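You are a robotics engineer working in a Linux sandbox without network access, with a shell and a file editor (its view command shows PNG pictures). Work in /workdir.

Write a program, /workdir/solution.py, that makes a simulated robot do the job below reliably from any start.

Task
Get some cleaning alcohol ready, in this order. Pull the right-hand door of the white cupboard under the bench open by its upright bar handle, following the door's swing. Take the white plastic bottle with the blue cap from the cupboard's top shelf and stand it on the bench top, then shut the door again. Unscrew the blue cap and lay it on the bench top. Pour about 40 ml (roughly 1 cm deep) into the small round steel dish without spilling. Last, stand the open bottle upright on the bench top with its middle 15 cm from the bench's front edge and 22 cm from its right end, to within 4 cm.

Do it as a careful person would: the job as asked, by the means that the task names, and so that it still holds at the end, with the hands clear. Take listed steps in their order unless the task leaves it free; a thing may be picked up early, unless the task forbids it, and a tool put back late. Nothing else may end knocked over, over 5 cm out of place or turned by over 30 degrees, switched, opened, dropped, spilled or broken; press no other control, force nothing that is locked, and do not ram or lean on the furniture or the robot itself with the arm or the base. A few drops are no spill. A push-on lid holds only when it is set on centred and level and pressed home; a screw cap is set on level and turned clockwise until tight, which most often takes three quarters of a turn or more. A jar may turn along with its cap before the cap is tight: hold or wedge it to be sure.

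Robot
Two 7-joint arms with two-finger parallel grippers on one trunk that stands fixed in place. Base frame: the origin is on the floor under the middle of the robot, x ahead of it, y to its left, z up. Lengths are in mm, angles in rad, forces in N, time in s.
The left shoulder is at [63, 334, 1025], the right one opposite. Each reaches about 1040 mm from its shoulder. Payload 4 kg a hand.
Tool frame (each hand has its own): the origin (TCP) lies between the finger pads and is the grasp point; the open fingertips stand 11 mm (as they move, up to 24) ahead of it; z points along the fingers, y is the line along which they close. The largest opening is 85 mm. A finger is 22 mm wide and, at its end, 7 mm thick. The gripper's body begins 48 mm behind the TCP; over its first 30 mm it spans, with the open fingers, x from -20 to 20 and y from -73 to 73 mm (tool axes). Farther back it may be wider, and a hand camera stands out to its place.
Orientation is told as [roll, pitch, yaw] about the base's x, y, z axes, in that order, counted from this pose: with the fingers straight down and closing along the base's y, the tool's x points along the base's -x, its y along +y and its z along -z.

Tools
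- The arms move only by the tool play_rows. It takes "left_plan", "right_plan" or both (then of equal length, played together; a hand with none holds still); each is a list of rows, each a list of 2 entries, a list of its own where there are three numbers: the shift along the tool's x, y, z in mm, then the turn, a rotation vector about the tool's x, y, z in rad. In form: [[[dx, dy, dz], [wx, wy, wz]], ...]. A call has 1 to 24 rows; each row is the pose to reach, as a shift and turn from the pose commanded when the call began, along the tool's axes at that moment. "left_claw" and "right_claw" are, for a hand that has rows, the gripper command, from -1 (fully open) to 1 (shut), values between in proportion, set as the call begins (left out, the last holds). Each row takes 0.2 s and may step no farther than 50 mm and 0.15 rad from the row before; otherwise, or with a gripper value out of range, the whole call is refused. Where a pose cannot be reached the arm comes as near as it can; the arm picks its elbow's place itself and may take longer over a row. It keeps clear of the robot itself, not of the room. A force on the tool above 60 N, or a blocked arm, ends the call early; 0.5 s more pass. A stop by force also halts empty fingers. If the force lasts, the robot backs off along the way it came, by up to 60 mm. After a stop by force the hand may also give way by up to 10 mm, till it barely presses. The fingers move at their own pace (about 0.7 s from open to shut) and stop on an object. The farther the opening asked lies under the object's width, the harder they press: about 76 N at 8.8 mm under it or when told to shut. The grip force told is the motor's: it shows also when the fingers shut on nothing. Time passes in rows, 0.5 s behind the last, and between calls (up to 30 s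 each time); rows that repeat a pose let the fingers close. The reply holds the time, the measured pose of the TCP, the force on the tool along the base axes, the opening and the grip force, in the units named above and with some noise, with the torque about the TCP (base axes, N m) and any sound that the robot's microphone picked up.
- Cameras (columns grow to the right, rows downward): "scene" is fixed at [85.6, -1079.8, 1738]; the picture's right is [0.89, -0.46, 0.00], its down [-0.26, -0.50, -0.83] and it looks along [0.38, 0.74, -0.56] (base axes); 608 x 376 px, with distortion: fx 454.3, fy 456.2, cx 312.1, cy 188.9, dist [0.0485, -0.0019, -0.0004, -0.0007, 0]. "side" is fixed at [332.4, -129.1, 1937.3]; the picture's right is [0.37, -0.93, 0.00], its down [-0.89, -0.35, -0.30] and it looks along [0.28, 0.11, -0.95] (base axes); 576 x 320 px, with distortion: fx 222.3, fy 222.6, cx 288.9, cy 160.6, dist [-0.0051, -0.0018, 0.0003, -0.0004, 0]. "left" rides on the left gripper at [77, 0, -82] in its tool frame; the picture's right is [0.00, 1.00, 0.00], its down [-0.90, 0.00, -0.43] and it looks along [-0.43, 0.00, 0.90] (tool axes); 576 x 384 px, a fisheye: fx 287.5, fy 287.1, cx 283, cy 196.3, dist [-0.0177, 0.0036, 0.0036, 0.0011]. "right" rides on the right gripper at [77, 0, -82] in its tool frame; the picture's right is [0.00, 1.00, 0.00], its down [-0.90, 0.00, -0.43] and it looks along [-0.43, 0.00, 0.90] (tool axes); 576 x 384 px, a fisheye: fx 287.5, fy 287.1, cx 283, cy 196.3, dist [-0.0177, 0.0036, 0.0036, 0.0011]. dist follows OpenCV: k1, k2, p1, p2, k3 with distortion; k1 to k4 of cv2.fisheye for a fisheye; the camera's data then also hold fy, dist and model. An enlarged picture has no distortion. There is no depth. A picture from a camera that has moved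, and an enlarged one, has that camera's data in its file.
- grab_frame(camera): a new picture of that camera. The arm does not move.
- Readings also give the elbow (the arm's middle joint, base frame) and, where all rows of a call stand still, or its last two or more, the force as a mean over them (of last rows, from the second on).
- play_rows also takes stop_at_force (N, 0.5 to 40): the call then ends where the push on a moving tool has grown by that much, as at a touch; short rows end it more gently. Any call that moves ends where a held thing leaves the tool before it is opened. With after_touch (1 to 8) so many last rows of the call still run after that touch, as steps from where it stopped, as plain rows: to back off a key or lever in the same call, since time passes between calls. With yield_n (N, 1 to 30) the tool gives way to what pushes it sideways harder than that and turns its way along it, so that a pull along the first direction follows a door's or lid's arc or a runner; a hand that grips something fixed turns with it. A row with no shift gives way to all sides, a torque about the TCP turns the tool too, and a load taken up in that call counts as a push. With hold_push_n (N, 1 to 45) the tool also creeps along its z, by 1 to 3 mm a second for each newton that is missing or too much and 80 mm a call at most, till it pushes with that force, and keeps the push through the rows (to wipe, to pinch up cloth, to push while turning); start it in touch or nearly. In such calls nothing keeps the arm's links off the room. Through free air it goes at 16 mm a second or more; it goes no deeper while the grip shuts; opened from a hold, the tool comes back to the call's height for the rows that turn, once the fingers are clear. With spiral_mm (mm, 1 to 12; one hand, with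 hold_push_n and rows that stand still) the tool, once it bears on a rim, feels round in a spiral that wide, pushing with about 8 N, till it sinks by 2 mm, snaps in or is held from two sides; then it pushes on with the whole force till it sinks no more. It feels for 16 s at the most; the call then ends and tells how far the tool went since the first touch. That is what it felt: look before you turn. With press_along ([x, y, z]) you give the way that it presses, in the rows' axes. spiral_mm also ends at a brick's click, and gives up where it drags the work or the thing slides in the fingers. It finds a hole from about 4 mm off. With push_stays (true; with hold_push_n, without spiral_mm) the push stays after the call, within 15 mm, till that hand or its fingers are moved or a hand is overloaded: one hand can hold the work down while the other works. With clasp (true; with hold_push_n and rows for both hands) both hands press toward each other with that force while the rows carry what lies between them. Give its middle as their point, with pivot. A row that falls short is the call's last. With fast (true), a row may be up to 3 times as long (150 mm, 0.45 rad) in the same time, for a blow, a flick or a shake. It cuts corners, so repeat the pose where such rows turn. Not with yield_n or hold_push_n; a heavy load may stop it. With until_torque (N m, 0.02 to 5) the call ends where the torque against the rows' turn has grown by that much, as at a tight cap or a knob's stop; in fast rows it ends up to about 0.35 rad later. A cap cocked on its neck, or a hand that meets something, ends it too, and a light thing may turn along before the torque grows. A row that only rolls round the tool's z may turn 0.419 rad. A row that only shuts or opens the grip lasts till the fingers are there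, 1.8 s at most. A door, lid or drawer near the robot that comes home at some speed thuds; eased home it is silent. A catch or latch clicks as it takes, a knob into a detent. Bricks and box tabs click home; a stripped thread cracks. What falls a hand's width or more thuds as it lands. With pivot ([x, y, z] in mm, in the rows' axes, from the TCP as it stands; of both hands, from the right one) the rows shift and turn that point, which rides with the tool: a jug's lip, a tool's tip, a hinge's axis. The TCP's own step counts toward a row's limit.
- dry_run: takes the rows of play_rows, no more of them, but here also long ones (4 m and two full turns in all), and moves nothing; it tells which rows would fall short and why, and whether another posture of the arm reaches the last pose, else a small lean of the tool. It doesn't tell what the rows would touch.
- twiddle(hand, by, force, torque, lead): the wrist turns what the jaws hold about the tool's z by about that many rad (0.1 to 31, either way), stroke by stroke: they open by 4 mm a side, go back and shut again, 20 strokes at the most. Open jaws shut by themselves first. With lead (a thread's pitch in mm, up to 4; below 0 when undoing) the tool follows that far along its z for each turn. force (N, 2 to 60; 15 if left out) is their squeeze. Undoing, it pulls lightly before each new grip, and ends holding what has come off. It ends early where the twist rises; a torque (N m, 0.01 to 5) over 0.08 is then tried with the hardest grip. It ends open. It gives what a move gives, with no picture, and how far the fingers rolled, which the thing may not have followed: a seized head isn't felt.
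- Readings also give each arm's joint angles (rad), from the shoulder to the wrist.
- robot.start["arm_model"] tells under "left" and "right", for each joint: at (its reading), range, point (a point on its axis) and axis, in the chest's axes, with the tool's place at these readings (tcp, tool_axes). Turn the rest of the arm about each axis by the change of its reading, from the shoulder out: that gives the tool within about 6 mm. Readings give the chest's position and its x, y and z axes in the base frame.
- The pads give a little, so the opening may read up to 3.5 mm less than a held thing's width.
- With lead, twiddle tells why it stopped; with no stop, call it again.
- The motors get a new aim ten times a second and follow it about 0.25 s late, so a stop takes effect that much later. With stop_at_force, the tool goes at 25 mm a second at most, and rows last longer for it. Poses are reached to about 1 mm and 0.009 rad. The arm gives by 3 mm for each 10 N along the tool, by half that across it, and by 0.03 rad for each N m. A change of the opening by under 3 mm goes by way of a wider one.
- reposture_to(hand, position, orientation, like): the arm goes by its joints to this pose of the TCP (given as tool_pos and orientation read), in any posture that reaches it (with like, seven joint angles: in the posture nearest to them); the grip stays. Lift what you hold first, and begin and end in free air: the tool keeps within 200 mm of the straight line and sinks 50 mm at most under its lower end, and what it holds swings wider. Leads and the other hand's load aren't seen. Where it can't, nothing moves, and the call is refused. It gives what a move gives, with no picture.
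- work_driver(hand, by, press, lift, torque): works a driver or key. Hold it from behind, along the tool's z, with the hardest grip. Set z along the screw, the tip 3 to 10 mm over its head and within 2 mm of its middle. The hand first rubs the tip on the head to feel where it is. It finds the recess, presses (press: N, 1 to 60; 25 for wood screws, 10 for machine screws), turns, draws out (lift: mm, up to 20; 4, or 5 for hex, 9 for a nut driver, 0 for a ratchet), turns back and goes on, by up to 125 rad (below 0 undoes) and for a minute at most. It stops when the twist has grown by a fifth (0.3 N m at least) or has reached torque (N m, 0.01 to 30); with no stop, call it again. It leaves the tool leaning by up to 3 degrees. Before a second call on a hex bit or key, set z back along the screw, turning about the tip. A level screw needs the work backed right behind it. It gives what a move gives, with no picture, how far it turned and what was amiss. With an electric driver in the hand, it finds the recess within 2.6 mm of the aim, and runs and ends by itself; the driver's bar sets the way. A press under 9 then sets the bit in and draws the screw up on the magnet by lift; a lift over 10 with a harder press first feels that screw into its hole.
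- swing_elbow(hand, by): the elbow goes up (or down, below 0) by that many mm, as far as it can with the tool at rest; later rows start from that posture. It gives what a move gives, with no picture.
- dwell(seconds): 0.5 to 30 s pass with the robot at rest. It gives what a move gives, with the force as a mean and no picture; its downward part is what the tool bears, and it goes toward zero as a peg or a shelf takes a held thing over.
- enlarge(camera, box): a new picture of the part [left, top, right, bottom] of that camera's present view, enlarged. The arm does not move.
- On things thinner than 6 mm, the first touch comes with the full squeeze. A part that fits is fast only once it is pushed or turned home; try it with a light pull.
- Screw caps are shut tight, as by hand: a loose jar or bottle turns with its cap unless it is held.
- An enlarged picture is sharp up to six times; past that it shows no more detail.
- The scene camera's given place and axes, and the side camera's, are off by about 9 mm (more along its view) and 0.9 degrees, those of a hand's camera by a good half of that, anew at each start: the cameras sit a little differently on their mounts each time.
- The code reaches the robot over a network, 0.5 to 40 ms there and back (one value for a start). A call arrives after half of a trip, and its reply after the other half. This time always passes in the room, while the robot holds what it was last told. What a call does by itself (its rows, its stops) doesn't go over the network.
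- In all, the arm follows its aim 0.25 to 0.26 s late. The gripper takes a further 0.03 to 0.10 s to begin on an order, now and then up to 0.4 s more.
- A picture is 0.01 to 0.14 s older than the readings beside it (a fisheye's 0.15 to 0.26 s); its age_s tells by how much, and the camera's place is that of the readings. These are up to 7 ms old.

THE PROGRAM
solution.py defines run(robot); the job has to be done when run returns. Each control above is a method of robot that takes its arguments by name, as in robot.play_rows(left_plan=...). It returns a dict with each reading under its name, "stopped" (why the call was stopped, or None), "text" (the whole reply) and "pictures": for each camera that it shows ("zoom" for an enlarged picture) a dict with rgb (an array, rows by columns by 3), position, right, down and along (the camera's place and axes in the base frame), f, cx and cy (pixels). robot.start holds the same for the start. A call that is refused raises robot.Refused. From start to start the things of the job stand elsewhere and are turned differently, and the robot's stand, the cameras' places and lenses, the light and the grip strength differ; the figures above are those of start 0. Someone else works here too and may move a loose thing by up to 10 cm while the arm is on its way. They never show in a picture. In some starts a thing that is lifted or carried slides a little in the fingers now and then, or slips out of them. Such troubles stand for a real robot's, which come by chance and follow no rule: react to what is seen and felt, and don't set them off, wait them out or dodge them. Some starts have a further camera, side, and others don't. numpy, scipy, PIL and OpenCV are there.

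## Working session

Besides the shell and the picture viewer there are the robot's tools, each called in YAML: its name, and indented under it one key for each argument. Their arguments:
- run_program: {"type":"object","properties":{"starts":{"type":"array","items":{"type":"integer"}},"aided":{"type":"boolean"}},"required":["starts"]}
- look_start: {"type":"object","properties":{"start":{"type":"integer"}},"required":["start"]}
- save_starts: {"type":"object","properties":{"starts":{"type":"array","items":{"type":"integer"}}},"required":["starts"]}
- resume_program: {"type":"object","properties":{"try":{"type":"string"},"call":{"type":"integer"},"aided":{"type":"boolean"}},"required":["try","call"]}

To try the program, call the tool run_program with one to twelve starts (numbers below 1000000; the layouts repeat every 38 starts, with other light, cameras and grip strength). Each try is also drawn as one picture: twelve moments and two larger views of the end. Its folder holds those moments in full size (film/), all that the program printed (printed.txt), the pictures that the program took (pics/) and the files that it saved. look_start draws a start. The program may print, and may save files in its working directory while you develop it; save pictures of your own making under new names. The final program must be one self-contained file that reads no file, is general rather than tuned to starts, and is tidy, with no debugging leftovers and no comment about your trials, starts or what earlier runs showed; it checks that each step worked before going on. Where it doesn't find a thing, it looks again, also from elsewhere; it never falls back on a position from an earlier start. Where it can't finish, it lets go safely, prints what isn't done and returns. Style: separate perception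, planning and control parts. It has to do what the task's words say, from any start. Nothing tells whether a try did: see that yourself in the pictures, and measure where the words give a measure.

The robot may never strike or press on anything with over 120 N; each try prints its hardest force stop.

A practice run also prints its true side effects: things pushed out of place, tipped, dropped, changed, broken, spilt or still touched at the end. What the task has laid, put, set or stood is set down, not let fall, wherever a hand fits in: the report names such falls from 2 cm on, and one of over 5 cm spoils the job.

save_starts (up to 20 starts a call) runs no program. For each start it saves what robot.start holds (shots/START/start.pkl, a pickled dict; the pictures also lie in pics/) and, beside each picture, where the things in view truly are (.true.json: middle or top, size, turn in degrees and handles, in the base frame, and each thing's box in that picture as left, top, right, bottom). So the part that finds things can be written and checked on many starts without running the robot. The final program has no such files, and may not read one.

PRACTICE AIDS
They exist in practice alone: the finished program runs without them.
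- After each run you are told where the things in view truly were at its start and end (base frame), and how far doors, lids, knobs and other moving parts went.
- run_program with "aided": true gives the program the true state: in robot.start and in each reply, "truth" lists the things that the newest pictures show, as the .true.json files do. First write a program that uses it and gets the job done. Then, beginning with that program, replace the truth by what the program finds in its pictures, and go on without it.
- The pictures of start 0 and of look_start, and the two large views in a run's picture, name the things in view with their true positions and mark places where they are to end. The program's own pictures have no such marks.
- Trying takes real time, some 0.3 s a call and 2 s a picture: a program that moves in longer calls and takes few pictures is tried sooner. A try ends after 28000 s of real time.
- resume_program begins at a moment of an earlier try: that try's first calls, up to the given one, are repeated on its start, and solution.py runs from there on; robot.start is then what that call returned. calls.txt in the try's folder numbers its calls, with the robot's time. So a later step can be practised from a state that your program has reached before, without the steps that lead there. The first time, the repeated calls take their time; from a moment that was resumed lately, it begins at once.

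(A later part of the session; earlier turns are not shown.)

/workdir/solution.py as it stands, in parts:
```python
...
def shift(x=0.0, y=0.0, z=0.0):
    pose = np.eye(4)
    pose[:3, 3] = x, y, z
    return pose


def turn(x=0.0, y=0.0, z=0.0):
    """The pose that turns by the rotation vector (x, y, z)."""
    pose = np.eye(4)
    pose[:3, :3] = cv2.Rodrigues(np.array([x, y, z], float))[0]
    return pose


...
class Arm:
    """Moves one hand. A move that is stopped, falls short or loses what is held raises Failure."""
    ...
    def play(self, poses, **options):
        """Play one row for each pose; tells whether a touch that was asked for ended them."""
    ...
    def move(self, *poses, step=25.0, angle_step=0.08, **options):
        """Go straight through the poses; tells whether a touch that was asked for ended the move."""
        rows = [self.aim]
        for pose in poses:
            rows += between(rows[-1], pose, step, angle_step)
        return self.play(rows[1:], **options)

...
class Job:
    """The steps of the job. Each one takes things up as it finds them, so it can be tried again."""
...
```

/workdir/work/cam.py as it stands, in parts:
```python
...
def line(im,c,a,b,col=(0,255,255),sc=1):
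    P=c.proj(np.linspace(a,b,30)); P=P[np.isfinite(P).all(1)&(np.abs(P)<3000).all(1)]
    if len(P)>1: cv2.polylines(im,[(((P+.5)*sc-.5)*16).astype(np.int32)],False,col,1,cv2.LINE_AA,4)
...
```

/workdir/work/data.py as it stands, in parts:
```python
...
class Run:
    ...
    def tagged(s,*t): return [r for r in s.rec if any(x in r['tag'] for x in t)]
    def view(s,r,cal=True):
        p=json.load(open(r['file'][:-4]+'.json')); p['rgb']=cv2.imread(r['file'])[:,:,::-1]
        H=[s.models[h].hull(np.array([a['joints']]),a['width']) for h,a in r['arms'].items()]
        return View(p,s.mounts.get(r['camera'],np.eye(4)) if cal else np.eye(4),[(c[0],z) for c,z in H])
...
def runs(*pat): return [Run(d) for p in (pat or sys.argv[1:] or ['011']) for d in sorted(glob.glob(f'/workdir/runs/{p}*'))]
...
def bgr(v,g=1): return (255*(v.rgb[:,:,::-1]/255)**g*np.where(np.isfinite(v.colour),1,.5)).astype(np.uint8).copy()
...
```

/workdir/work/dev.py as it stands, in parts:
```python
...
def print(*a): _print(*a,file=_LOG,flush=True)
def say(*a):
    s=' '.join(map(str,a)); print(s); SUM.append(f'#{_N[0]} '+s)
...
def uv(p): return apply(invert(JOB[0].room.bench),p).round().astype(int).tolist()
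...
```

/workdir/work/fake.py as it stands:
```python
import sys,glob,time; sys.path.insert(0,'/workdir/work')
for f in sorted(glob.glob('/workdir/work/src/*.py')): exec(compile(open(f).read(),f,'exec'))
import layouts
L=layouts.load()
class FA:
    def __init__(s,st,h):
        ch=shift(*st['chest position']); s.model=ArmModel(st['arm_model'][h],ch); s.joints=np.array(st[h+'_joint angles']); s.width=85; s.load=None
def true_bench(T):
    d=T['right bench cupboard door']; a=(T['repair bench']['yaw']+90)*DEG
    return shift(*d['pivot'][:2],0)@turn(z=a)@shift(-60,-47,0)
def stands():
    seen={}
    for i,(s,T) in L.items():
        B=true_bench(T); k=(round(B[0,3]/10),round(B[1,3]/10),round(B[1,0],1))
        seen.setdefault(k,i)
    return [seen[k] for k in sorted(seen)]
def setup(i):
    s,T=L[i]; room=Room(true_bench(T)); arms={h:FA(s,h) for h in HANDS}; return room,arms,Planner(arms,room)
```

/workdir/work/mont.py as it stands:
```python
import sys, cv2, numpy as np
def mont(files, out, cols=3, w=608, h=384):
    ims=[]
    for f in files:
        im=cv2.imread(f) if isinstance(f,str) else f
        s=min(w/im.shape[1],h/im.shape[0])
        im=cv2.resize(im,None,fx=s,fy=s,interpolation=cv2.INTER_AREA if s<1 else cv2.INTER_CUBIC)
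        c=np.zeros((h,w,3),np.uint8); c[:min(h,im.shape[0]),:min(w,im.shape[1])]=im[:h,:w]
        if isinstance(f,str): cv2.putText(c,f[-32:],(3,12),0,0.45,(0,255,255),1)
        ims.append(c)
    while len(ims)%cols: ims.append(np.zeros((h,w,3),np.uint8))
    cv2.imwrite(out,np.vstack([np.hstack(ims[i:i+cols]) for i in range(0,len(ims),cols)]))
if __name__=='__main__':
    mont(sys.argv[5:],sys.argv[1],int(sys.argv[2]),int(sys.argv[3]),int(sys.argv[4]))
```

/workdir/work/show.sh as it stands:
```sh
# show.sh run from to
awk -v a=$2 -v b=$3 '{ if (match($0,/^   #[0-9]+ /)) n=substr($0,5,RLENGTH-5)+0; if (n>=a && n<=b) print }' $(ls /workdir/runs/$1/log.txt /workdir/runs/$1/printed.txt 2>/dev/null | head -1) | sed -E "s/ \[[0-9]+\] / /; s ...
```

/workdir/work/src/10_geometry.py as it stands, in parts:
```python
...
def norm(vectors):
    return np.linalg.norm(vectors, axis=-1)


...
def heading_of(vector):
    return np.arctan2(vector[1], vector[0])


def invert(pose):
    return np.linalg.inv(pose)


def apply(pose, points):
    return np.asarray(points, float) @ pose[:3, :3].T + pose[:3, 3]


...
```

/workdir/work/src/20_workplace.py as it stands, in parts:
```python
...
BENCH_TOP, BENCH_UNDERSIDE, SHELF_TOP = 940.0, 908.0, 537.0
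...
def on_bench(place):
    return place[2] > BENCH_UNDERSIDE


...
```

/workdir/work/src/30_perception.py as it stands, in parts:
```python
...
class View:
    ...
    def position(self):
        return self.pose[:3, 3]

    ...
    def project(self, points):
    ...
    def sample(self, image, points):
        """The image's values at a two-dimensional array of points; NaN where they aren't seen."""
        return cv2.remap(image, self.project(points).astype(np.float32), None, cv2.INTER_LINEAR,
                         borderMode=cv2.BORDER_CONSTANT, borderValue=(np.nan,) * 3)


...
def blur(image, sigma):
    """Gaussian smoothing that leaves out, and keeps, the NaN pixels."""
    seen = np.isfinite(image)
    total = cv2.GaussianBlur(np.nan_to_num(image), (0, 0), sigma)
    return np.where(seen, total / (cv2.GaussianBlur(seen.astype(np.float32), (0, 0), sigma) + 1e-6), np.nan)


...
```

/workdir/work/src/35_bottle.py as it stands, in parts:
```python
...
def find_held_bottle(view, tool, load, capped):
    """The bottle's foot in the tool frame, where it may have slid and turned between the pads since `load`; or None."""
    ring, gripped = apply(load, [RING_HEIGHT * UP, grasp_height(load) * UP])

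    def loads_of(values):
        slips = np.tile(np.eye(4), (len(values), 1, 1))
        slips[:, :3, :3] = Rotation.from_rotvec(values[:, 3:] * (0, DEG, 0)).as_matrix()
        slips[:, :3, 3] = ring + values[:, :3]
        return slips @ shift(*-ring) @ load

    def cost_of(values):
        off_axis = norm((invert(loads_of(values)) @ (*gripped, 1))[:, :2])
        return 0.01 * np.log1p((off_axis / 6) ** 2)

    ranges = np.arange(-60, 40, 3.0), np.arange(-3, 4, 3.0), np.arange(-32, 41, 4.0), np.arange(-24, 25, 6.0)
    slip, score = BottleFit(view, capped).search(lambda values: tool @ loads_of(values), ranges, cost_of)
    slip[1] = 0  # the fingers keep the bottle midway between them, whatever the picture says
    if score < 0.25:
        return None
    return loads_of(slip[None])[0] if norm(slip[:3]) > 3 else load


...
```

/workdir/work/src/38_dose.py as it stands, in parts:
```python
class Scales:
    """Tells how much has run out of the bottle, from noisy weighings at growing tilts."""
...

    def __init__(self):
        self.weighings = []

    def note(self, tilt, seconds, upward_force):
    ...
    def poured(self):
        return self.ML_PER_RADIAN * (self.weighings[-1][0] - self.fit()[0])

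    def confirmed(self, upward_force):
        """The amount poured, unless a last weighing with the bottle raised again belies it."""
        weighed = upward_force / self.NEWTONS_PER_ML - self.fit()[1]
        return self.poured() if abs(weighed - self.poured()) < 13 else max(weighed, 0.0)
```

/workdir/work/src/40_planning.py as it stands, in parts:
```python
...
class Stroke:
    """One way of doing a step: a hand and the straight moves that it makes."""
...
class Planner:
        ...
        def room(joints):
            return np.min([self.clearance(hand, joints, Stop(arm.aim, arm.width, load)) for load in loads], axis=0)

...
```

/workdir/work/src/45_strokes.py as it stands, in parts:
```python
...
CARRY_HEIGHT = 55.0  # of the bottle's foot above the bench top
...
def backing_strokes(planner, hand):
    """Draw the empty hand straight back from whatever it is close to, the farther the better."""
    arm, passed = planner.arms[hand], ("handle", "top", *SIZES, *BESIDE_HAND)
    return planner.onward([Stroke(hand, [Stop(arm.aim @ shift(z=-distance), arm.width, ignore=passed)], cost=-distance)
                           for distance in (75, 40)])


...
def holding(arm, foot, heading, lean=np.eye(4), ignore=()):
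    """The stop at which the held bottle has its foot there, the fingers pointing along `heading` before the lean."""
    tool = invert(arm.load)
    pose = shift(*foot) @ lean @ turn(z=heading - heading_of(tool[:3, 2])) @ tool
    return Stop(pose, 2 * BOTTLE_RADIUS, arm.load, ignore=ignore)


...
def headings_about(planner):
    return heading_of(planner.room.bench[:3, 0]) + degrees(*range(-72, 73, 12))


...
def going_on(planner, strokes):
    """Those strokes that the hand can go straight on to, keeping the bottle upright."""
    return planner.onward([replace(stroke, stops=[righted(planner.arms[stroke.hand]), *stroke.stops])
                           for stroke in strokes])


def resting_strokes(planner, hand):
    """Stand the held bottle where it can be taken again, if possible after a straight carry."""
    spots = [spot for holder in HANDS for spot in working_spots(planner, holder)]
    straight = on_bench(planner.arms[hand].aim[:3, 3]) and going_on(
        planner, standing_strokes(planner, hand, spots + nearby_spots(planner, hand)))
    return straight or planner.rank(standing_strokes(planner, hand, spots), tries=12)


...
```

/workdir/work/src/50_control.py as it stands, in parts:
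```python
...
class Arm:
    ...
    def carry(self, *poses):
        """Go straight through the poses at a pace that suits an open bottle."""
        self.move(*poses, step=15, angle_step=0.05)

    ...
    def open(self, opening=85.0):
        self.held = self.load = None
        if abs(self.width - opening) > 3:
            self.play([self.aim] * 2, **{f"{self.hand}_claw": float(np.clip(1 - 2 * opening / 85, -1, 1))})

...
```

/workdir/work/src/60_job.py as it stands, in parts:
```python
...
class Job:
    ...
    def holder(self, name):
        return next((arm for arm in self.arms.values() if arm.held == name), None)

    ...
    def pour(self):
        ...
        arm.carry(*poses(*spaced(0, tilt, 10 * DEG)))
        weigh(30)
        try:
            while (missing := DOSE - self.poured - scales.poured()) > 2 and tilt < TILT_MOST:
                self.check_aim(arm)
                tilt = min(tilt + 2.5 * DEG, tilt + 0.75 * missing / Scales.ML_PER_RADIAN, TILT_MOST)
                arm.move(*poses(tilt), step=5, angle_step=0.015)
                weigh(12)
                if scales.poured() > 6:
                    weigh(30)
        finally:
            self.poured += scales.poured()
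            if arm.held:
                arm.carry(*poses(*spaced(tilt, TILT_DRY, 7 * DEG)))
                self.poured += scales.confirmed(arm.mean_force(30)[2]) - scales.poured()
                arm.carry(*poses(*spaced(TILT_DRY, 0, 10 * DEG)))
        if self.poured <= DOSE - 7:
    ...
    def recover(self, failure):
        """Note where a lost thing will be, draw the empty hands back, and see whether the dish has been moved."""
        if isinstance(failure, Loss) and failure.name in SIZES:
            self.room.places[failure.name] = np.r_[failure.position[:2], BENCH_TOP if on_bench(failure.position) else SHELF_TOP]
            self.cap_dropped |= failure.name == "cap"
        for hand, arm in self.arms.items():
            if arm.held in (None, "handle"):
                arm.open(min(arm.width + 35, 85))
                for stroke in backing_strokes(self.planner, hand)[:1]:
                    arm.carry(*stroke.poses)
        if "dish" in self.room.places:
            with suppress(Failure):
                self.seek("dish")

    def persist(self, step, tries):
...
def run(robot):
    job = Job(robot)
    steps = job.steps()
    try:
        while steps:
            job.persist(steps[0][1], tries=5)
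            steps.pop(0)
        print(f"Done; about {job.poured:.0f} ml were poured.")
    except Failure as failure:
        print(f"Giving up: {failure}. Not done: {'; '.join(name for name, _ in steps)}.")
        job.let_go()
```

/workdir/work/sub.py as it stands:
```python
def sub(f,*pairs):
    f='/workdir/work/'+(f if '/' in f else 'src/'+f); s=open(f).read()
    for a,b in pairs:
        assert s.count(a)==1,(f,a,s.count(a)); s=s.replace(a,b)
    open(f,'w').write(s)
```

```bash
cd /workdir; cat > /tmp/e.py <<'E'
exec(open('/workdir/work/sub.py').read())
sub('35_bottle.py',('if norm(slip[:3]) > 3 else load','if norm(slip) > 3.3 else load'),('    if score < 0.25:','    if score < 0.27:'))
sub('45_strokes.py',('''def resting_strokes(planner, hand):''','''def withdrawing_strokes(planner, hand):
    """Take the held bottle off towards the bench's edge and its own arm's side, where it does not hide the dish."""
    arm, bench = planner.arms[hand], planner.room.bench
    along, side = apply(invert(bench), planner.room.places["dish"])[1], 1 if hand == "left" else -1
    return going_on(planner, [
        Stroke(hand, [holding(arm, apply(bench, (depth, along + side * aside, BENCH_TOP + CARRY_HEIGHT)), heading)],
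               cost=(depth - aside) / 150)
        for depth, aside, heading in product((0, 70, 140), (0, 90, 180, 270), headings_about(planner))])


def resting_strokes(planner, hand):'''))
sub('60_job.py',('''draw the empty hands back''','draw the hands back'),
('''                for stroke in backing_strokes(self.planner, hand)[:1]:
                    arm.carry(*stroke.poses)
''','''                for stroke in backing_strokes(self.planner, hand)[:1]:
                    arm.carry(*stroke.poses)
        if (arm := self.holder("bottle")) and on_bench(arm.aim[:3, 3]):
            for stroke in withdrawing_strokes(self.planner, arm.hand)[:1]:
                arm.carry(*stroke.poses)
'''),
('''    except Failure as failure:
        print(f"Giving up''','''    except Exception as failure:
        print(f"Giving up'''))
sub('38_dose.py',('''        return self.poured() if abs(weighed - self.poured()) < 13 else max(weighed, 0.0)''','''        amount = self.poured() if abs(weighed - self.poured()) < 13 else weighed
        return amount if amount > self.NOISE else 0.0'''),
('''
    def __init__(self):
        self.weighings = []''','''    NOISE = 6.0  # ml

    def __init__(self):
        self.weighings = []'''))
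sub('60_job.py',('if scales.poured() > 6:','if scales.poured() > Scales.NOISE:'))
E
python3 /tmp/e.py; cat work/sim.py | cut -c1-220; cat work/simall.sh
```

```text
# offline kinematic stand-in for planning tests: python3 work/sim.py seed layouts...
import os; os.environ['OMP_NUM_THREADS']=os.environ['OPENBLAS_NUM_THREADS']='1'
exec(open('/workdir/work/fake.py').read())
np.set_printoptions(suppress=True,precision=2,linewidth=200)
class Fake:
    class Refused(Exception): pass
    def __init__(s,i,rng,move):
        s.start,T=L[i]; s.B=true_bench(T); s.a={h:FA(s.start,h) for h in HANDS}; s.t=0; s.rng=rng; s.move=move
        s.aim={h:a.model.forward(a.joints[None])[0][0] for h,a in s.a.items()}
        s.dish=np.r_[T['steel dish']['centre'][:2],940.]
        s.uv=(rng.uniform(110,335),rng.uniform(110,300)) if move else (rng.uniform(140,270),rng.uniform(200,270))
        s.bottle=shift(*apply(s.B,(*s.uv,537))); s.att=None; s.most=0; s.cap=None
    def shove(s,p,keep,far):
        for _ in range(99):
            q=p+turn(z=s.rng.uniform(0,7))[:3,0]*s.rng.uniform(40,100); u,v,_=apply(invert(s.B),q)
            if 42<u<250 and v>45 and norm(q-keep)>far: return q
        return p
    def out(s,**k):
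        r=dict(stopped=None,text='click',t=s.t)
        if s.att: s.bottle=s.aim[s.att[0]]@s.att[1]
        for h,a in s.a.items():
            P=s.aim[h]; r.update({h+'_tool_pos':P[:3,3],h+'_orientation':orientation_of(P),h+'_width':a.width,h+'_joint angles':a.joints,h+'_mean force':[0,0,0],h+'_grip_force':50})
        if s.att:
            if s.cap is not None: s.most=max(s.most,np.arccos(min(1,s.bottle[2,2]))/DEG)
            r[s.att[0]+'_mean force']=[0,0,-1.5+max(0,s.most-78.5)*.07]
        return {**r,**k}
    def go(s,h,P):
        a=s.a[h]; q,ok,_=a.model.solve(a.joints[None],P[None],6); a.joints=q[0]; s.aim[h]=P
        if not ok[0] or a.model.joint_room(q)[0]<0: LOG.append('!!UNREACH')
    def play_rows(s,stop_at_force=None,**k):
        h='left' if 'left_plan' in k else 'right'; A=s.aim[h]; s.t+=.5
        for d,w in k[h+'_plan']:
            s.go(h,A@shift(*d)@turn(*w)); s.t+=.2; s.out()
            if stop_at_force and ((s.att and s.att[0]==h and s.bottle[2,3]<940) or (s.a[h].width==30 and s.aim[h][2,3]<965)): return s.out(stopped='touch')
        if h+'_claw' in k:
            w=(1-k[h+'_claw'])*42.5
            for t in (12,30,52):
                if abs(w-(t-7))<.5 and (t<52 or norm(s.aim[h][:3,3]-s.bottle[:3,3])<80): w=t
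            s.a[h].width=w
            if w==52: s.att=(h,invert(s.aim[h])@s.bottle)
            elif s.att and s.att[0]==h: s.att=None; s.bottle[2,3]=940
            elif w==55: s.cap=np.r_[apply(s.aim[h],(0,0,24))[:2],940]
        return s.out()
    def reposture_to(s,hand,like,**k):
        a=s.a[hand]; s.t+=.7+np.abs(a.joints-like).max()/.7; a.joints=np.array(like); s.aim[hand]=a.model.forward(a.joints[None])[0][0]; return s.out()
    def dwell(s,seconds): s.t+=seconds; return s.out()
    def twiddle(s,hand,**k):
        for _ in range(8): s.go(hand,s.aim[hand]@turn(z=-.2))
        s.t+=47; return s.out(text='it has come off')
class V: stated=np.eye(4)
Eyes.look=lambda s,*c:V()
find_bench=lambda v:W.B; measure_bench=lambda v,b:W.B; find_mount=lambda *a:np.eye(4); shows_cap=lambda *a:False; find_dish=lambda *a,**k:W.dish; find_handle=lambda *a:np.zeros(3)
find_bare_spots=lambda v,B:lattice(B,np.arange(60,201,10.),np.arange(70,800,10.),940).reshape(-1,3)
find_standing_bottle=lambda *a:W.bottle[:3,3].copy(); find_held_bottle=lambda v,T,*a:invert(T)@W.bottle; find_cap=lambda *a:W.cap
_b=Job.begin; _r=0
def b(s,r,p):
    st,a=_b(s,r,p)
    if 'clear' not in p and ('look' not in p or st.margin<.8): LOG.append(f'{p.split()[0][:2]}{p.split()[-1][0].upper()}'+('=' if st.start is None else ':')+f'{st.hand[0]}{st.margin:.1f}')
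    return st,a
def r(s,q):
    a,st=_r(s,q); LOG.append(f'{q.__name__[:4]}:{st.margin:.1f}'); return a,st
Job.begin=b
if __name__=='__main__':
  seed=int(sys.argv[1])
  for i in (map(int,sys.argv[2:]) if sys.argv[2:] else stands()):
    W=Fake(i,np.random.default_rng(seed*100+i),seed>=10); LOG=[]; job=Job(W); t=time.time()
    for n,(name,step) in enumerate(job.steps()):
        if W.move and 'shut' in name:
            if W.rng.random()<.5: W.bottle[:3,3]=W.shove(W.bottle[:3,3],W.dish,85)
            else: W.dish=W.shove(W.dish,W.bottle[:3,3],85); job.room.places['dish']=W.dish
        for k in range(3):
            try: step(); break
            except Failure as f: LOG.append(f'!![{name}: {f}]')
        else: break
    print(i,np.round(W.uv),' '.join(LOG),f'sim {W.t:.0f} cpu {time.time()-t:.0f}',flush=True)
cd /workdir; S=$1
(timeout 560 python3 work/sim.py $S 8 27 2 12 10 26 3 > /tmp/a.txt 2>&1 & timeout 560 python3 work/sim.py $S 5 0 7 37 1 6 24 > /tmp/b.txt 2>&1; wait); cat /tmp/a.txt /tmp/b.txt | sed 's/reach-handle/H/g;s/take-bottle/T/g;s/reach-cap/C/g' | cut -c1-400
```

```bash
cd /workdir; bash work/show.sh 011_start42 205 230 | cut -c1-170 | tail -22; grep -c . runs/011_start42/calls.txt
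```

```text
#221 t=412.2 rp L [685.4,208.0,1167.7] F[0.9,-0.4,0.8] T[0.0,0.0,0.06] w29.3/68.0 dq0.03 
#222 t=414.3 rp L [714.7,164.5,1174.0] F[-0.2,0.0,0.4] T[0.03,0.0,0.01] w29.3/67.7 dq0.05 
#223 t=416.4 rp L [740.4,119.3,1182.8] F[-0.1,-0.4,-0.1] T[0.02,-0.04,-0.03] w29.3/67.7 dq0.07 
#224 t=418.4 rp L [694.1,95.5,1035.0] F[-0.2,0.7,0.3] T[0.01,-0.01,-0.01] w0.1/52.6 dq0.01 
FAILURE the cap has left the left hand
Trying again: the cap has left the left hand.
ecent call last):
File "solution.py",line 1354,in run
try: _run(robot)
~~~~^^^^^^^
File "solution.py",line 1296,in run
job.persist(step)
~~~~~~~~~~~^^^^^^
File "solution.py",line 1285,in persist
return step()
File "solution.py",line 1220,in lay_cap
stroke,_ = self.begin(laying_strokes(self.planner,arm.hand),"lay the cap down")
^^^^^^^^
AttributeError: NoneType object has no attribute hand

END t 418.4 poured 0.0 {dish: [209,315]}

224
```

```bash
cd /workdir; sed -i 's/shows_cap=lambda \*a:False;/shows_cap=lambda *a:False; shows_dish=lambda *a:True;/' work/sim.py; cat > work/faults.py <<'E'
# deliberate wrong beliefs and releases, to exercise the recovery code
DONE=set(); RNG=[None]
def once(k):
    if k in DONE: return False
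    DONE.add(k); say('INJECT',k); return True
def wrong(job,name,lo,hi,box):
    if RNG[0] is None: RNG[0]=np.random.default_rng(int(abs(job.room.places['dish'][1])*10))
    p=job.room.places[name]
    for _ in range(200):
        q=p+turn(z=RNG[0].uniform(0,7))[:3,0]*RNG[0].uniform(lo,hi); u,v,_=uv(q)
        if box[0]<u<box[1] and box[2]<v<box[3] and all(norm(q-o)>100 for k,o in job.room.places.items() if k!=name): break
    say('  ',name,uv(p),'believed',uv(q)); job.room.places[name]=q
_pour=Job.pour
def pour(s):
    if once('dish'): wrong(s,'dish',50,100,(45,240,150,700))
    return _pour(s)
Job.pour=pour
_take=Job.take_bottle
def take(s,q):
    if not on_bench(s.room.places['bottle']):
        if once('shelf'): wrong(s,'bottle',40,80,(140,280,195,270))
    elif 'dropb' in DONE and once('bench'): wrong(s,'bottle',50,100,(60,220,100,700))
    return _take(s,q)
Job.take_bottle=take
_low=Arm.lower_onto
def low(a,pose):
    if once('dropb' if a.held=='bottle' else 'dropc'):
        a.carry(shift(z=38)@pose); a.play([a.aim]*2,**{a.hand+'_claw':-1}); a.move(a.aim@shift(z=-70)); a.play([a.aim]*2,**{a.hand+'_claw':1})
    return _low(a,pose)
Arm.lower_onto=low
E
cat work/src/*.py work/dev.py work/faults.py > solution.py; python3 -c "import solution"; timeout 500 python3 work/sim.py 1 11 31 | cut -c1-300
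```

```text
11 [160. 212.] reH:l1.0 reH:r0.6 taB:r1.0 leC=r1.0 seD:r0.9 reH:r0.9 reH:l0.9 taB:l1.0 hoR=l1.0 reC:r1.0 laD:r1.0 poP=l0.9 stP=l0.6 sim 662 cpu 14
31 [224. 242.] reH:r1.0 reH:r1.0 taB:l1.0 leC=l1.0 seD:l1.0 reH:r0.9 reH:l1.0 taB:r0.6 hoR=r1.0 reC:l0.9 laD=l0.7 seD=r1.0 taB:l0.9 poP=l0.9 stP=l0.6 sim 678 cpu 13
```

run_program:
  starts: [87,107,100,77,40,46]
  aided: true

```text
start 87: the program ran to its end; ended at 1205 s after 423 calls; force stops 0; side effects: none; picture: runs/013_start87/film.png
truly, at the start (base frame, mm): right bench cupboard door middle [669.0, -125.0, 529.0], turned to 0.0 degrees (shut 0.0, open 108.0); repair bench top [870.0, 410.0, 940.0], turned -90.0 degrees; steel dish middle [830.0, 217.0, 956.0], turned -131.0 degrees
truly, at the end (base frame, mm): right bench cupboard door middle [669.0, -125.0, 529.0], turned to 0.0 degrees (shut 0.0, open 108.0); alcohol bottle middle [754.0, -100.0, 1014.0], turned 27.0 degrees; repair bench top [870.0, 410.0, 940.0], turned -90.0 degrees; steel dish middle [830.0, 217.0, 956.0], turned -131.0 degrees
truly, parts that move: right bench cupboard door turns from 0 (shut) to 108 (open) degrees: 0 at the start, 0 to 95 on the way, 0 at the end; left bench cupboard door turns from 0 (shut) to 108 (open) degrees: 0 at the start, 0 to 0 on the way, 0 at the end; top bench drawer unit drawer slides from 0 (shut) to 475 (open) mm: 0 at the start, 0 to 0 on the way, 0 at the end; hot air switch turns from -18 (shut) to 18 (open) degrees: -18 at the start, -18 to -18 on the way, -18 at the end

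start 107: the program ran to its end; ended at 422 s after 242 calls; force stops 0; side effects: solvent bottle tipped; solvent bottle was dropped, not set down; picture: runs/013_start107/film.png
truly, at the start (base frame, mm): right bench cupboard door middle [632.0, 385.0, 529.0], turned to 0.0 degrees (shut 0.0, open 108.0); repair bench top [396.0, 905.0, 940.0], turned -45.0 degrees; steel dish middle [605.0, 576.0, 956.0], turned -81.0 degrees
truly, at the end (base frame, mm): right bench cupboard door middle [628.0, 165.0, 529.0], turned to 95.0 degrees (shut 0.0, open 108.0); alcohol bottle middle [722.0, 441.0, 966.0], turned 130.0 degrees; repair bench top [396.0, 905.0, 940.0], turned -45.0 degrees; steel dish middle [605.0, 576.0, 956.0], turned -81.0 degrees
truly, parts that move: right bench cupboard door turns from 0 (shut) to 108 (open) degrees: 0 at the start, 0 to 95 on the way, 95 at the end; left bench cupboard door turns from 0 (shut) to 108 (open) degrees: 0 at the start, 0 to 0 on the way, 0 at the end

start 100: the program ran to its end; ended at 1184 s after 444 calls; force stops 0; side effects: none; picture: runs/013_start100/film.png
truly, at the start (base frame, mm): right bench cupboard door middle [619.0, -74.0, 529.0], turned to 0.0 degrees (shut 0.0, open 108.0); repair bench top [820.0, 460.0, 940.0], turned -90.0 degrees; steel dish middle [590.0, -76.0, 956.0], turned 143.0 degrees
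truly, at the end (base frame, mm): right bench cupboard door middle [619.0, -74.0, 529.0], turned to 0.0 degrees (shut 0.0, open 108.0); alcohol bottle middle [711.0, -32.0, 1014.0], turned 93.0 degrees; repair bench top [820.0, 460.0, 940.0], turned -90.0 degrees; steel dish middle [590.0, -76.0, 956.0], turned 143.0 degrees
truly, parts that move: right bench cupboard door turns from 0 (shut) to 108 (open) degrees: 0 at the start, 0 to 94.7 on the way, 0 at the end; left bench cupboard door turns from 0 (shut) to 108 (open) degrees: 0 at the start, 0 to 0 on the way, 0 at the end

start 77: the program ran to its end; ended at 1020 s after 384 calls; force stops 0; side effects: none; picture: runs/013_start77/film.png
truly, at the start (base frame, mm): right bench cupboard door middle [769.0, -174.0, 529.0], turned to 0.0 degrees (shut 0.0, open 108.0); repair bench top [970.0, 360.0, 940.0], turned -90.0 degrees; steel dish middle [888.0, -56.0, 956.0], turned -41.0 degrees
truly, at the end (base frame, mm): right bench cupboard door middle [769.0, -174.0, 529.0], turned to 0.0 degrees (shut 0.0, open 108.0); alcohol bottle middle [851.0, -150.0, 1014.0], turned -117.0 degrees; repair bench top [970.0, 360.0, 940.0], turned -90.0 degrees; steel dish middle [888.0, -56.0, 956.0], turned -41.0 degrees
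truly, parts that move: right bench cupboard door turns from 0 (shut) to 108 (open) degrees: 0 at the start, 0 to 95.1 on the way, 0 at the end; left bench cupboard door turns from 0 (shut) to 108 (open) degrees: 0 at the start, 0 to 0 on the way, 0 at the end

start 40: the program ran to its end; ended at 1205 s after 429 calls; force stops 0; side effects: none; picture: runs/013_start40/film.png
truly, at the start (base frame, mm): right bench cupboard door middle [569.0, -25.0, 529.0], turned to 0.0 degrees (shut 0.0, open 108.0); repair bench top [770.0, 510.0, 940.0], turned -90.0 degrees; steel dish middle [552.0, 345.0, 956.0], turned 119.0 degrees
truly, at the end (base frame, mm): right bench cupboard door middle [569.0, -25.0, 529.0], turned to 0.0 degrees (shut 0.0, open 108.0); alcohol bottle middle [652.0, -1.0, 1014.0], turned 140.0 degrees; repair bench top [770.0, 510.0, 940.0], turned -90.0 degrees; steel dish middle [552.0, 345.0, 956.0], turned 119.0 degrees
truly, parts that move: right bench cupboard door turns from 0 (shut) to 108 (open) degrees: 0 at the start, 0 to 95 on the way, 0 at the end; left bench cupboard door turns from 0 (shut) to 108 (open) degrees: 0 at the start, 0 to 0 on the way, 0 at the end; top bench drawer unit drawer slides from 0 (shut) to 475 (open) mm: 0 at the start, 0 to 0 on the way, 0 at the end

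start 46: the program ran to its end; ended at 1111 s after 441 calls; force stops 0; side effects: none; picture: runs/013_start46/film.png
truly, at the start (base frame, mm): right bench cupboard door middle [569.0, -225.0, 529.0], turned to 0.0 degrees (shut 0.0, open 108.0); repair bench top [770.0, 310.0, 940.0], turned -90.0 degrees; steel dish middle [637.0, -102.0, 956.0], turned -56.0 degrees; brass tip cleaner middle [830.0, -45.0, 957.0], turned -90.0 degrees; board brush middle [794.0, -152.0, 948.0], turned -86.0 degrees
truly, at the end (base frame, mm): right bench cupboard door middle [569.0, -225.0, 529.0], turned to -0.0 degrees (shut 0.0, open 108.0); alcohol bottle middle [651.0, -202.0, 1014.0], turned 39.0 degrees; repair bench top [770.0, 310.0, 940.0], turned -90.0 degrees; steel dish middle [637.0, -102.0, 956.0], turned -56.0 degrees
truly, parts that move: right bench cupboard door turns from 0 (shut) to 108 (open) degrees: 0 at the start, 0 to 95.1 on the way, -0 at the end; left bench cupboard door turns from 0 (shut) to 108 (open) degrees: 0 at the start, 0 to 0 on the way, 0 at the end; top second parts cabinet drawer slides from 0 (shut) to 125 (open) mm: 0 at the start, 0 to 0 on the way, 0 at the end; top third parts cabinet drawer slides from 0 (shut) to 125 (open) mm: 0 at the start, 0 to 0 on the way, 0 at the end
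```

```bash
cd /workdir; for d in runs/013_start*; do echo "== $d"; grep -v -e DQ -e 'was refused' -e click -e BENCH -e INJECT $d/summary.txt | cut -c1-130; done
```

```text
== runs/013_start100
#116    bottle [305, 234, 537] believed [254, 236, 537]
#151 FAILURE the bottle has slipped out of the hand
#217    bottle [117, 549, 940] believed [114, 496, 940]
#262 FAILURE the cap has slipped out of the hand
#269 SEE find_dish None err None  0
#274 SEE find_dish None err None  0
#293 FAILURE no clear way to take the cap
#309    dish [38, 194, 940] believed [104, 185, 940]
#319 FAILURE the dish is not under the bottle
#321 SCALES onset 58.0 fit 0.0 weighed -2.6 []
#327 SEE find_dish None err None  0
#330 SEE find_dish None err None  0
#335 SEE find_dish None err None  0
#335 FAILURE the dish is not to be seen on the bench
#347 FAILURE the dish is not under the bottle
#349 SCALES onset 58.0 fit 0.0 weighed -1.3 []
#355 SEE find_dish None err None  0
#359 SEE find_dish None err None  0
#371 tight pour 0.23
#425 SCALES onset 78.9 fit 40.4 weighed 41.3 ['70.5:-1', '83.0:43', '83.3:43']
#444 END t 1183.9 poured 40.4 {'dish': [38, 192], 'cap': [103, 382], 'bottle': [159, 237]}
== runs/013_start107
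#110    bottle [188, 264, 537] believed [230, 250, 537]
#143 TEXT heard: thud
#145 FAILURE the bottle has slipped out of the hand
#163 SEE find_standing_bottle None err None 0.2 90
#166 SEE find_standing_bottle None err None 0.15 90
#170 SEE find_standing_bottle None err None 0.15 90
#170 FAILURE the bottle is not to be seen on the bench
#184 SEE find_standing_bottle None err None 0.2 90
#187 SEE find_standing_bottle None err None 0.15 90
#191 SEE find_standing_bottle None err None 0.15 90
#191 FAILURE the bottle is not to be seen on the bench
#206 SEE find_standing_bottle None err None 0.2 90
#209 SEE find_standing_bottle None err None 0.14 90
#213 SEE find_standing_bottle None err None 0.15 90
#213 FAILURE the bottle is not to be seen on the bench
#229 SEE find_standing_bottle None err None 0.16 90
#232 SEE find_standing_bottle None err None 0.17 90
#240 SEE find_standing_bottle None err None 0.15 90
#240 FAILURE the bottle is not to be seen on the bench
#242 END t 422.3 poured 0.0 {'dish': [186, 348], 'bottle': [10, 179]}
== runs/013_start40
#117 SEE handle [-4.9  0.8  0. ] 35.0 35.1
#129 SEE handle [-3.  -3.4  0. ] 94.9 95.0
#140    bottle [294, 248, 537] believed [258, 226, 537]
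#170 FAILURE the bottle has slipped out of the hand
#240    bottle [119, 369, 940] believed [150, 424, 940]
#282 FAILURE the cap has slipped out of the hand
#321    dish [50, 564, 940] believed [120, 576, 940]
#336 FAILURE the dish is not under the bottle
#338 SCALES onset 58.0 fit 0.0 weighed -9.0 []
#409 SCALES onset 79.4 fit 39.2 weighed 35.7 ['68.0:-0', '80.5:12', '82.8:34', '83.4:29', '83.8:41']
#429 END t 1205.0 poured 39.2 {'dish': [50, 564], 'cap': [57, 316], 'bottle': [150, 218]}
== runs/013_start46
#117    bottle [247, 237, 537] believed [241, 197, 537]
#156 SEE find_held_bottle [ -6.1   2.  -25.3   7.8] err [-0.8  0.6 -1.4] 0.43 8
#161 FAILURE the bottle has slipped out of the hand
#211 SEE handle [ 0.7  4.9 -0. ] 35.2 36.1
#238    bottle [120, 588, 940] believed [76, 505, 940]
#264 SEE find_held_bottle [-5.3  0.8 -1.1  0.8] err [-0.3 -0.4  0.2] 0.6 9
#283 FAILURE the cap has slipped out of the hand
#304 tight take the cap 0.16
#313 FAILURE the cap has slipped out of the hand
#345    dish [134, 318, 940] believed [132, 410, 940]
#353 SEE find_held_bottle [-4.1  1.3 -4.   2.3] err [ 1.7  0.3 -0.5] 0.52 2
#357 FAILURE the dish is not under the bottle
#359 SCALES onset 58.0 fit 0.0 weighed -6.5 []
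#369 SEE find_held_bottle [-6.8  1.4 -2.5  2.1] err [ 1.  -0.1 -1.4] 0.49 2
#422 SCALES onset 78.5 fit 38.0 weighed 42.1 ['73.0:-2', '75.5:9', '80.5:14', '82.7:46']
#441 END t 1111.1 poured 38.0 {'dish': [134, 318], 'cap': [110, 87], 'bottle': [150, 217]}
== runs/013_start77
#109    bottle [161, 220, 537] believed [224, 256, 537]
#124 SEE find_held_bottle [ 0.5  0.9  3.3 -1.1] err [-1.3 -0.1 -0.6] 0.51 0
#143 FAILURE the bottle has slipped out of the hand
#207    bottle [121, 480, 940] believed [140, 535, 940]
#249 FAILURE the cap has slipped out of the hand
#284    dish [188, 314, 940] believed [120, 276, 940]
#297 FAILURE the dish is not under the bottle
#299 SCALES onset 58.0 fit 0.0 weighed -2.6 []
#319 SEE find_held_bottle [ 0.5  1.5 -3.3  0.5] err [ 1.1 -0.2 -3.2] 0.46 58
#331 SEE find_held_bottle [-0.3  1.2  0.5 -0. ] err [ 0.9 -0.6 -4. ] 0.5 66
#335 SEE find_held_bottle [-0.2  0.9  0.3 -0.1] err [ 1.5  0.1 -3.7] 0.49 68
#366 SCALES onset 78.8 fit 39.1 weighed 42.1 ['80.5:24', '82.2:24', '83.1:43']
#369 SEE find_held_bottle [-1.   1.5  1.5 -0.5] err [ 1.5  0.2 -3.9] 0.51 1
#384 END t 1019.8 poured 39.1 {'dish': [188, 314], 'cap': [60, 60], 'bottle': [149, 219]}
== runs/013_start87
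#94 SEE handle [-3.7 -2.6  0. ] 94.9 95.0
#112    bottle [278, 246, 537] believed [214, 256, 537]
#150 SEE find_held_bottle [ 1.7  0.8  2.8 -6. ] err [-0.1 -0.5 -0.6] 0.43 6
#155 FAILURE the bottle has slipped out of the hand
#194 SEE handle [-6.4  1.3  0. ] 34.9 35.7
#225    bottle [121, 119, 940] believed [153, 208, 940]
#272 FAILURE the cap has slipped out of the hand
#308    dish [228, 536, 940] believed [195, 482, 940]
#323 FAILURE the dish is not under the bottle
#325 SCALES onset 58.0 fit 0.0 weighed -5.2 []
#340 SEE find_held_bottle [-2.7  0.2 -3.3  1.2] err [ 0.3 -0.1 -1.8] 0.55 1
#403 SCALES onset 79.4 fit 38.6 weighed 36.2 ['63.0:3', '65.5:-3', '80.5:19', '82.3:28', '83.0:30', '83.5:36', '83.6:36']
#410 SEE find_held_bottle [-5.5  0.3 -3.1  1.7] err [ 0.   0.3 -1.5] 0.55 2
#423 END t 1205.1 poured 38.6 {'dish': [228, 536], 'cap': [80, 580], 'bottle': [151, 220]}
```

```bash
cd /workdir; cat > /tmp/b.py <<'E'
exec(open('/workdir/work/data.py').read())
ims=[]
for nm in ('013_start100','013_start77'):
  R=runs(nm)[0]
  rs=R.tagged('check_aim'); rs=[[r for r in rs if r['call']>rs[-1]['call']-50][2],rs[-1]]
  for r in rs:
    v=R.view(r); c=np.array(r['truth']['steel dish']['centre'],float); print(r['call'],r['truth']['alcohol bottle']['tilt'],(v.position-c).round())
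    # fit circle (radius,height) to the strongest inner edge
    g=blur(v.colour,.8); a=np.linspace(0,2*np.pi,120,endpoint=False); best=[]
    for h in np.arange(0,20,.5):
      for rad in np.arange(30,39.6,.5):
        P=lambda q:np.c_[c[0]+q*np.cos(a),c[1]+q*np.sin(a),0*a+940+h]
        p=P(rad); t=(972-p[:,2])/(v.position[2]-p[:,2]); vis=norm((p+(v.position-p)*t[:,None]-c)[:,:2])<37
        e=norm(v.sample(g,P(rad-.8)[None])-v.sample(g,P(rad+.8)[None]))[0]
        best.append((np.nansum(np.minimum(e,.15)*vis),h,rad))
    best.sort(reverse=True); print('  ',np.round(best[:3],1).tolist())
    im=cv2.resize(bgr(v,1),None,fx=2.5,fy=2.5,interpolation=cv2.INTER_CUBIC); _,h,rad=best[0]
    for p in v.project(np.c_[c[0]+rad*np.cos(a),c[1]+rad*np.sin(a),0*a+940+h])[::4]: cv2.circle(im,tuple(((p+.5)*2.5).astype(int)),1,(0,0,255),-1)
    x=int(np.clip(v.project(c)[0]*2.5-280,0,1440-560)); ims.append(im[:520,x:x+560])
mont(ims,'/tmp/m.png',4,420,390)
E
python3 /tmp/b.py
```

```text
386 63 [-57. -25. 163.]
   [[17.9, 15.5, 31.0], [17.9, 16.0, 31.0], [17.8, 15.0, 31.0]]
420 83 [-53.  -4. 118.]
   [[12.1, 14.0, 31.0], [12.1, 10.0, 33.0], [12.1, 13.0, 31.5]]
327 64 [-69.  -8. 140.]
   [[18.0, 12.0, 31.5], [17.9, 11.5, 31.5], [17.7, 15.0, 32.5]]
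361 82 [-66. -19.  92.]
   [[10.1, 12.0, 30.0], [9.8, 11.5, 30.5], [9.8, 11.5, 30.0]]
```

View /tmp/m.png

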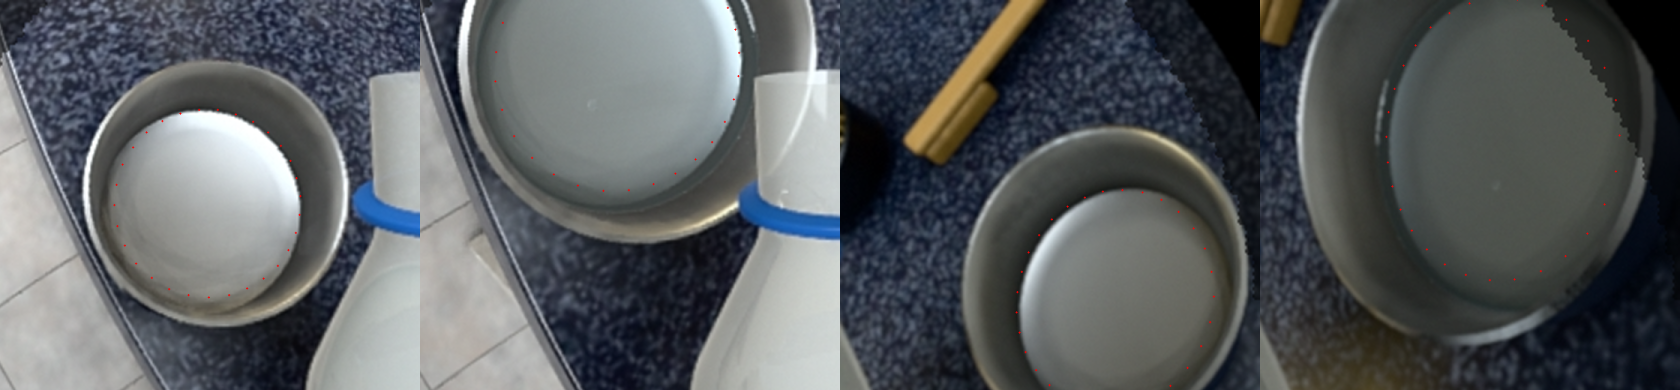

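```bash
cd /workdir; cat > /tmp/b.py <<'E'
exec(open('/workdir/work/data.py').read())
ims=[]
for nm in ('013_start100','013_start77','013_start40'):
  R=runs(nm)[0]
  rs=R.tagged('check_aim'); rs=[[r for r in rs if r['truth']['alcohol bottle']['tilt']<77][-1],rs[-1]]
  for r in rs:
    v=R.view(r); c=np.array(r['truth']['steel dish']['centre'],float); c[2]=940
    a=heading_of(c-v.position)+np.linspace(-1.2,1.2,200)[None]; h=np.linspace(36,-8,441)[:,None]; rad=36.5+2*h/32
    im=v.sample(v.rgb,np.dstack([c[0]+rad*np.cos(a),c[1]+rad*np.sin(a),0*a+940+h]))
    im=np.nan_to_num(im[:,:,::-1]); im=np.clip(im/np.percentile(im,97)*255,0,255).astype(np.uint8).copy()
    for k in range(0,35,5): y=int((36-k)*10); cv2.line(im,(90,y),(110,y),(0,0,255)); cv2.putText(im,str(k),(112,y+4),0,.4,(0,0,255))
    ims.append(im)
cv2.imwrite('/tmp/m.png',np.hstack(ims))
E
python3 /tmp/b.py
```

```text
(no output)
```

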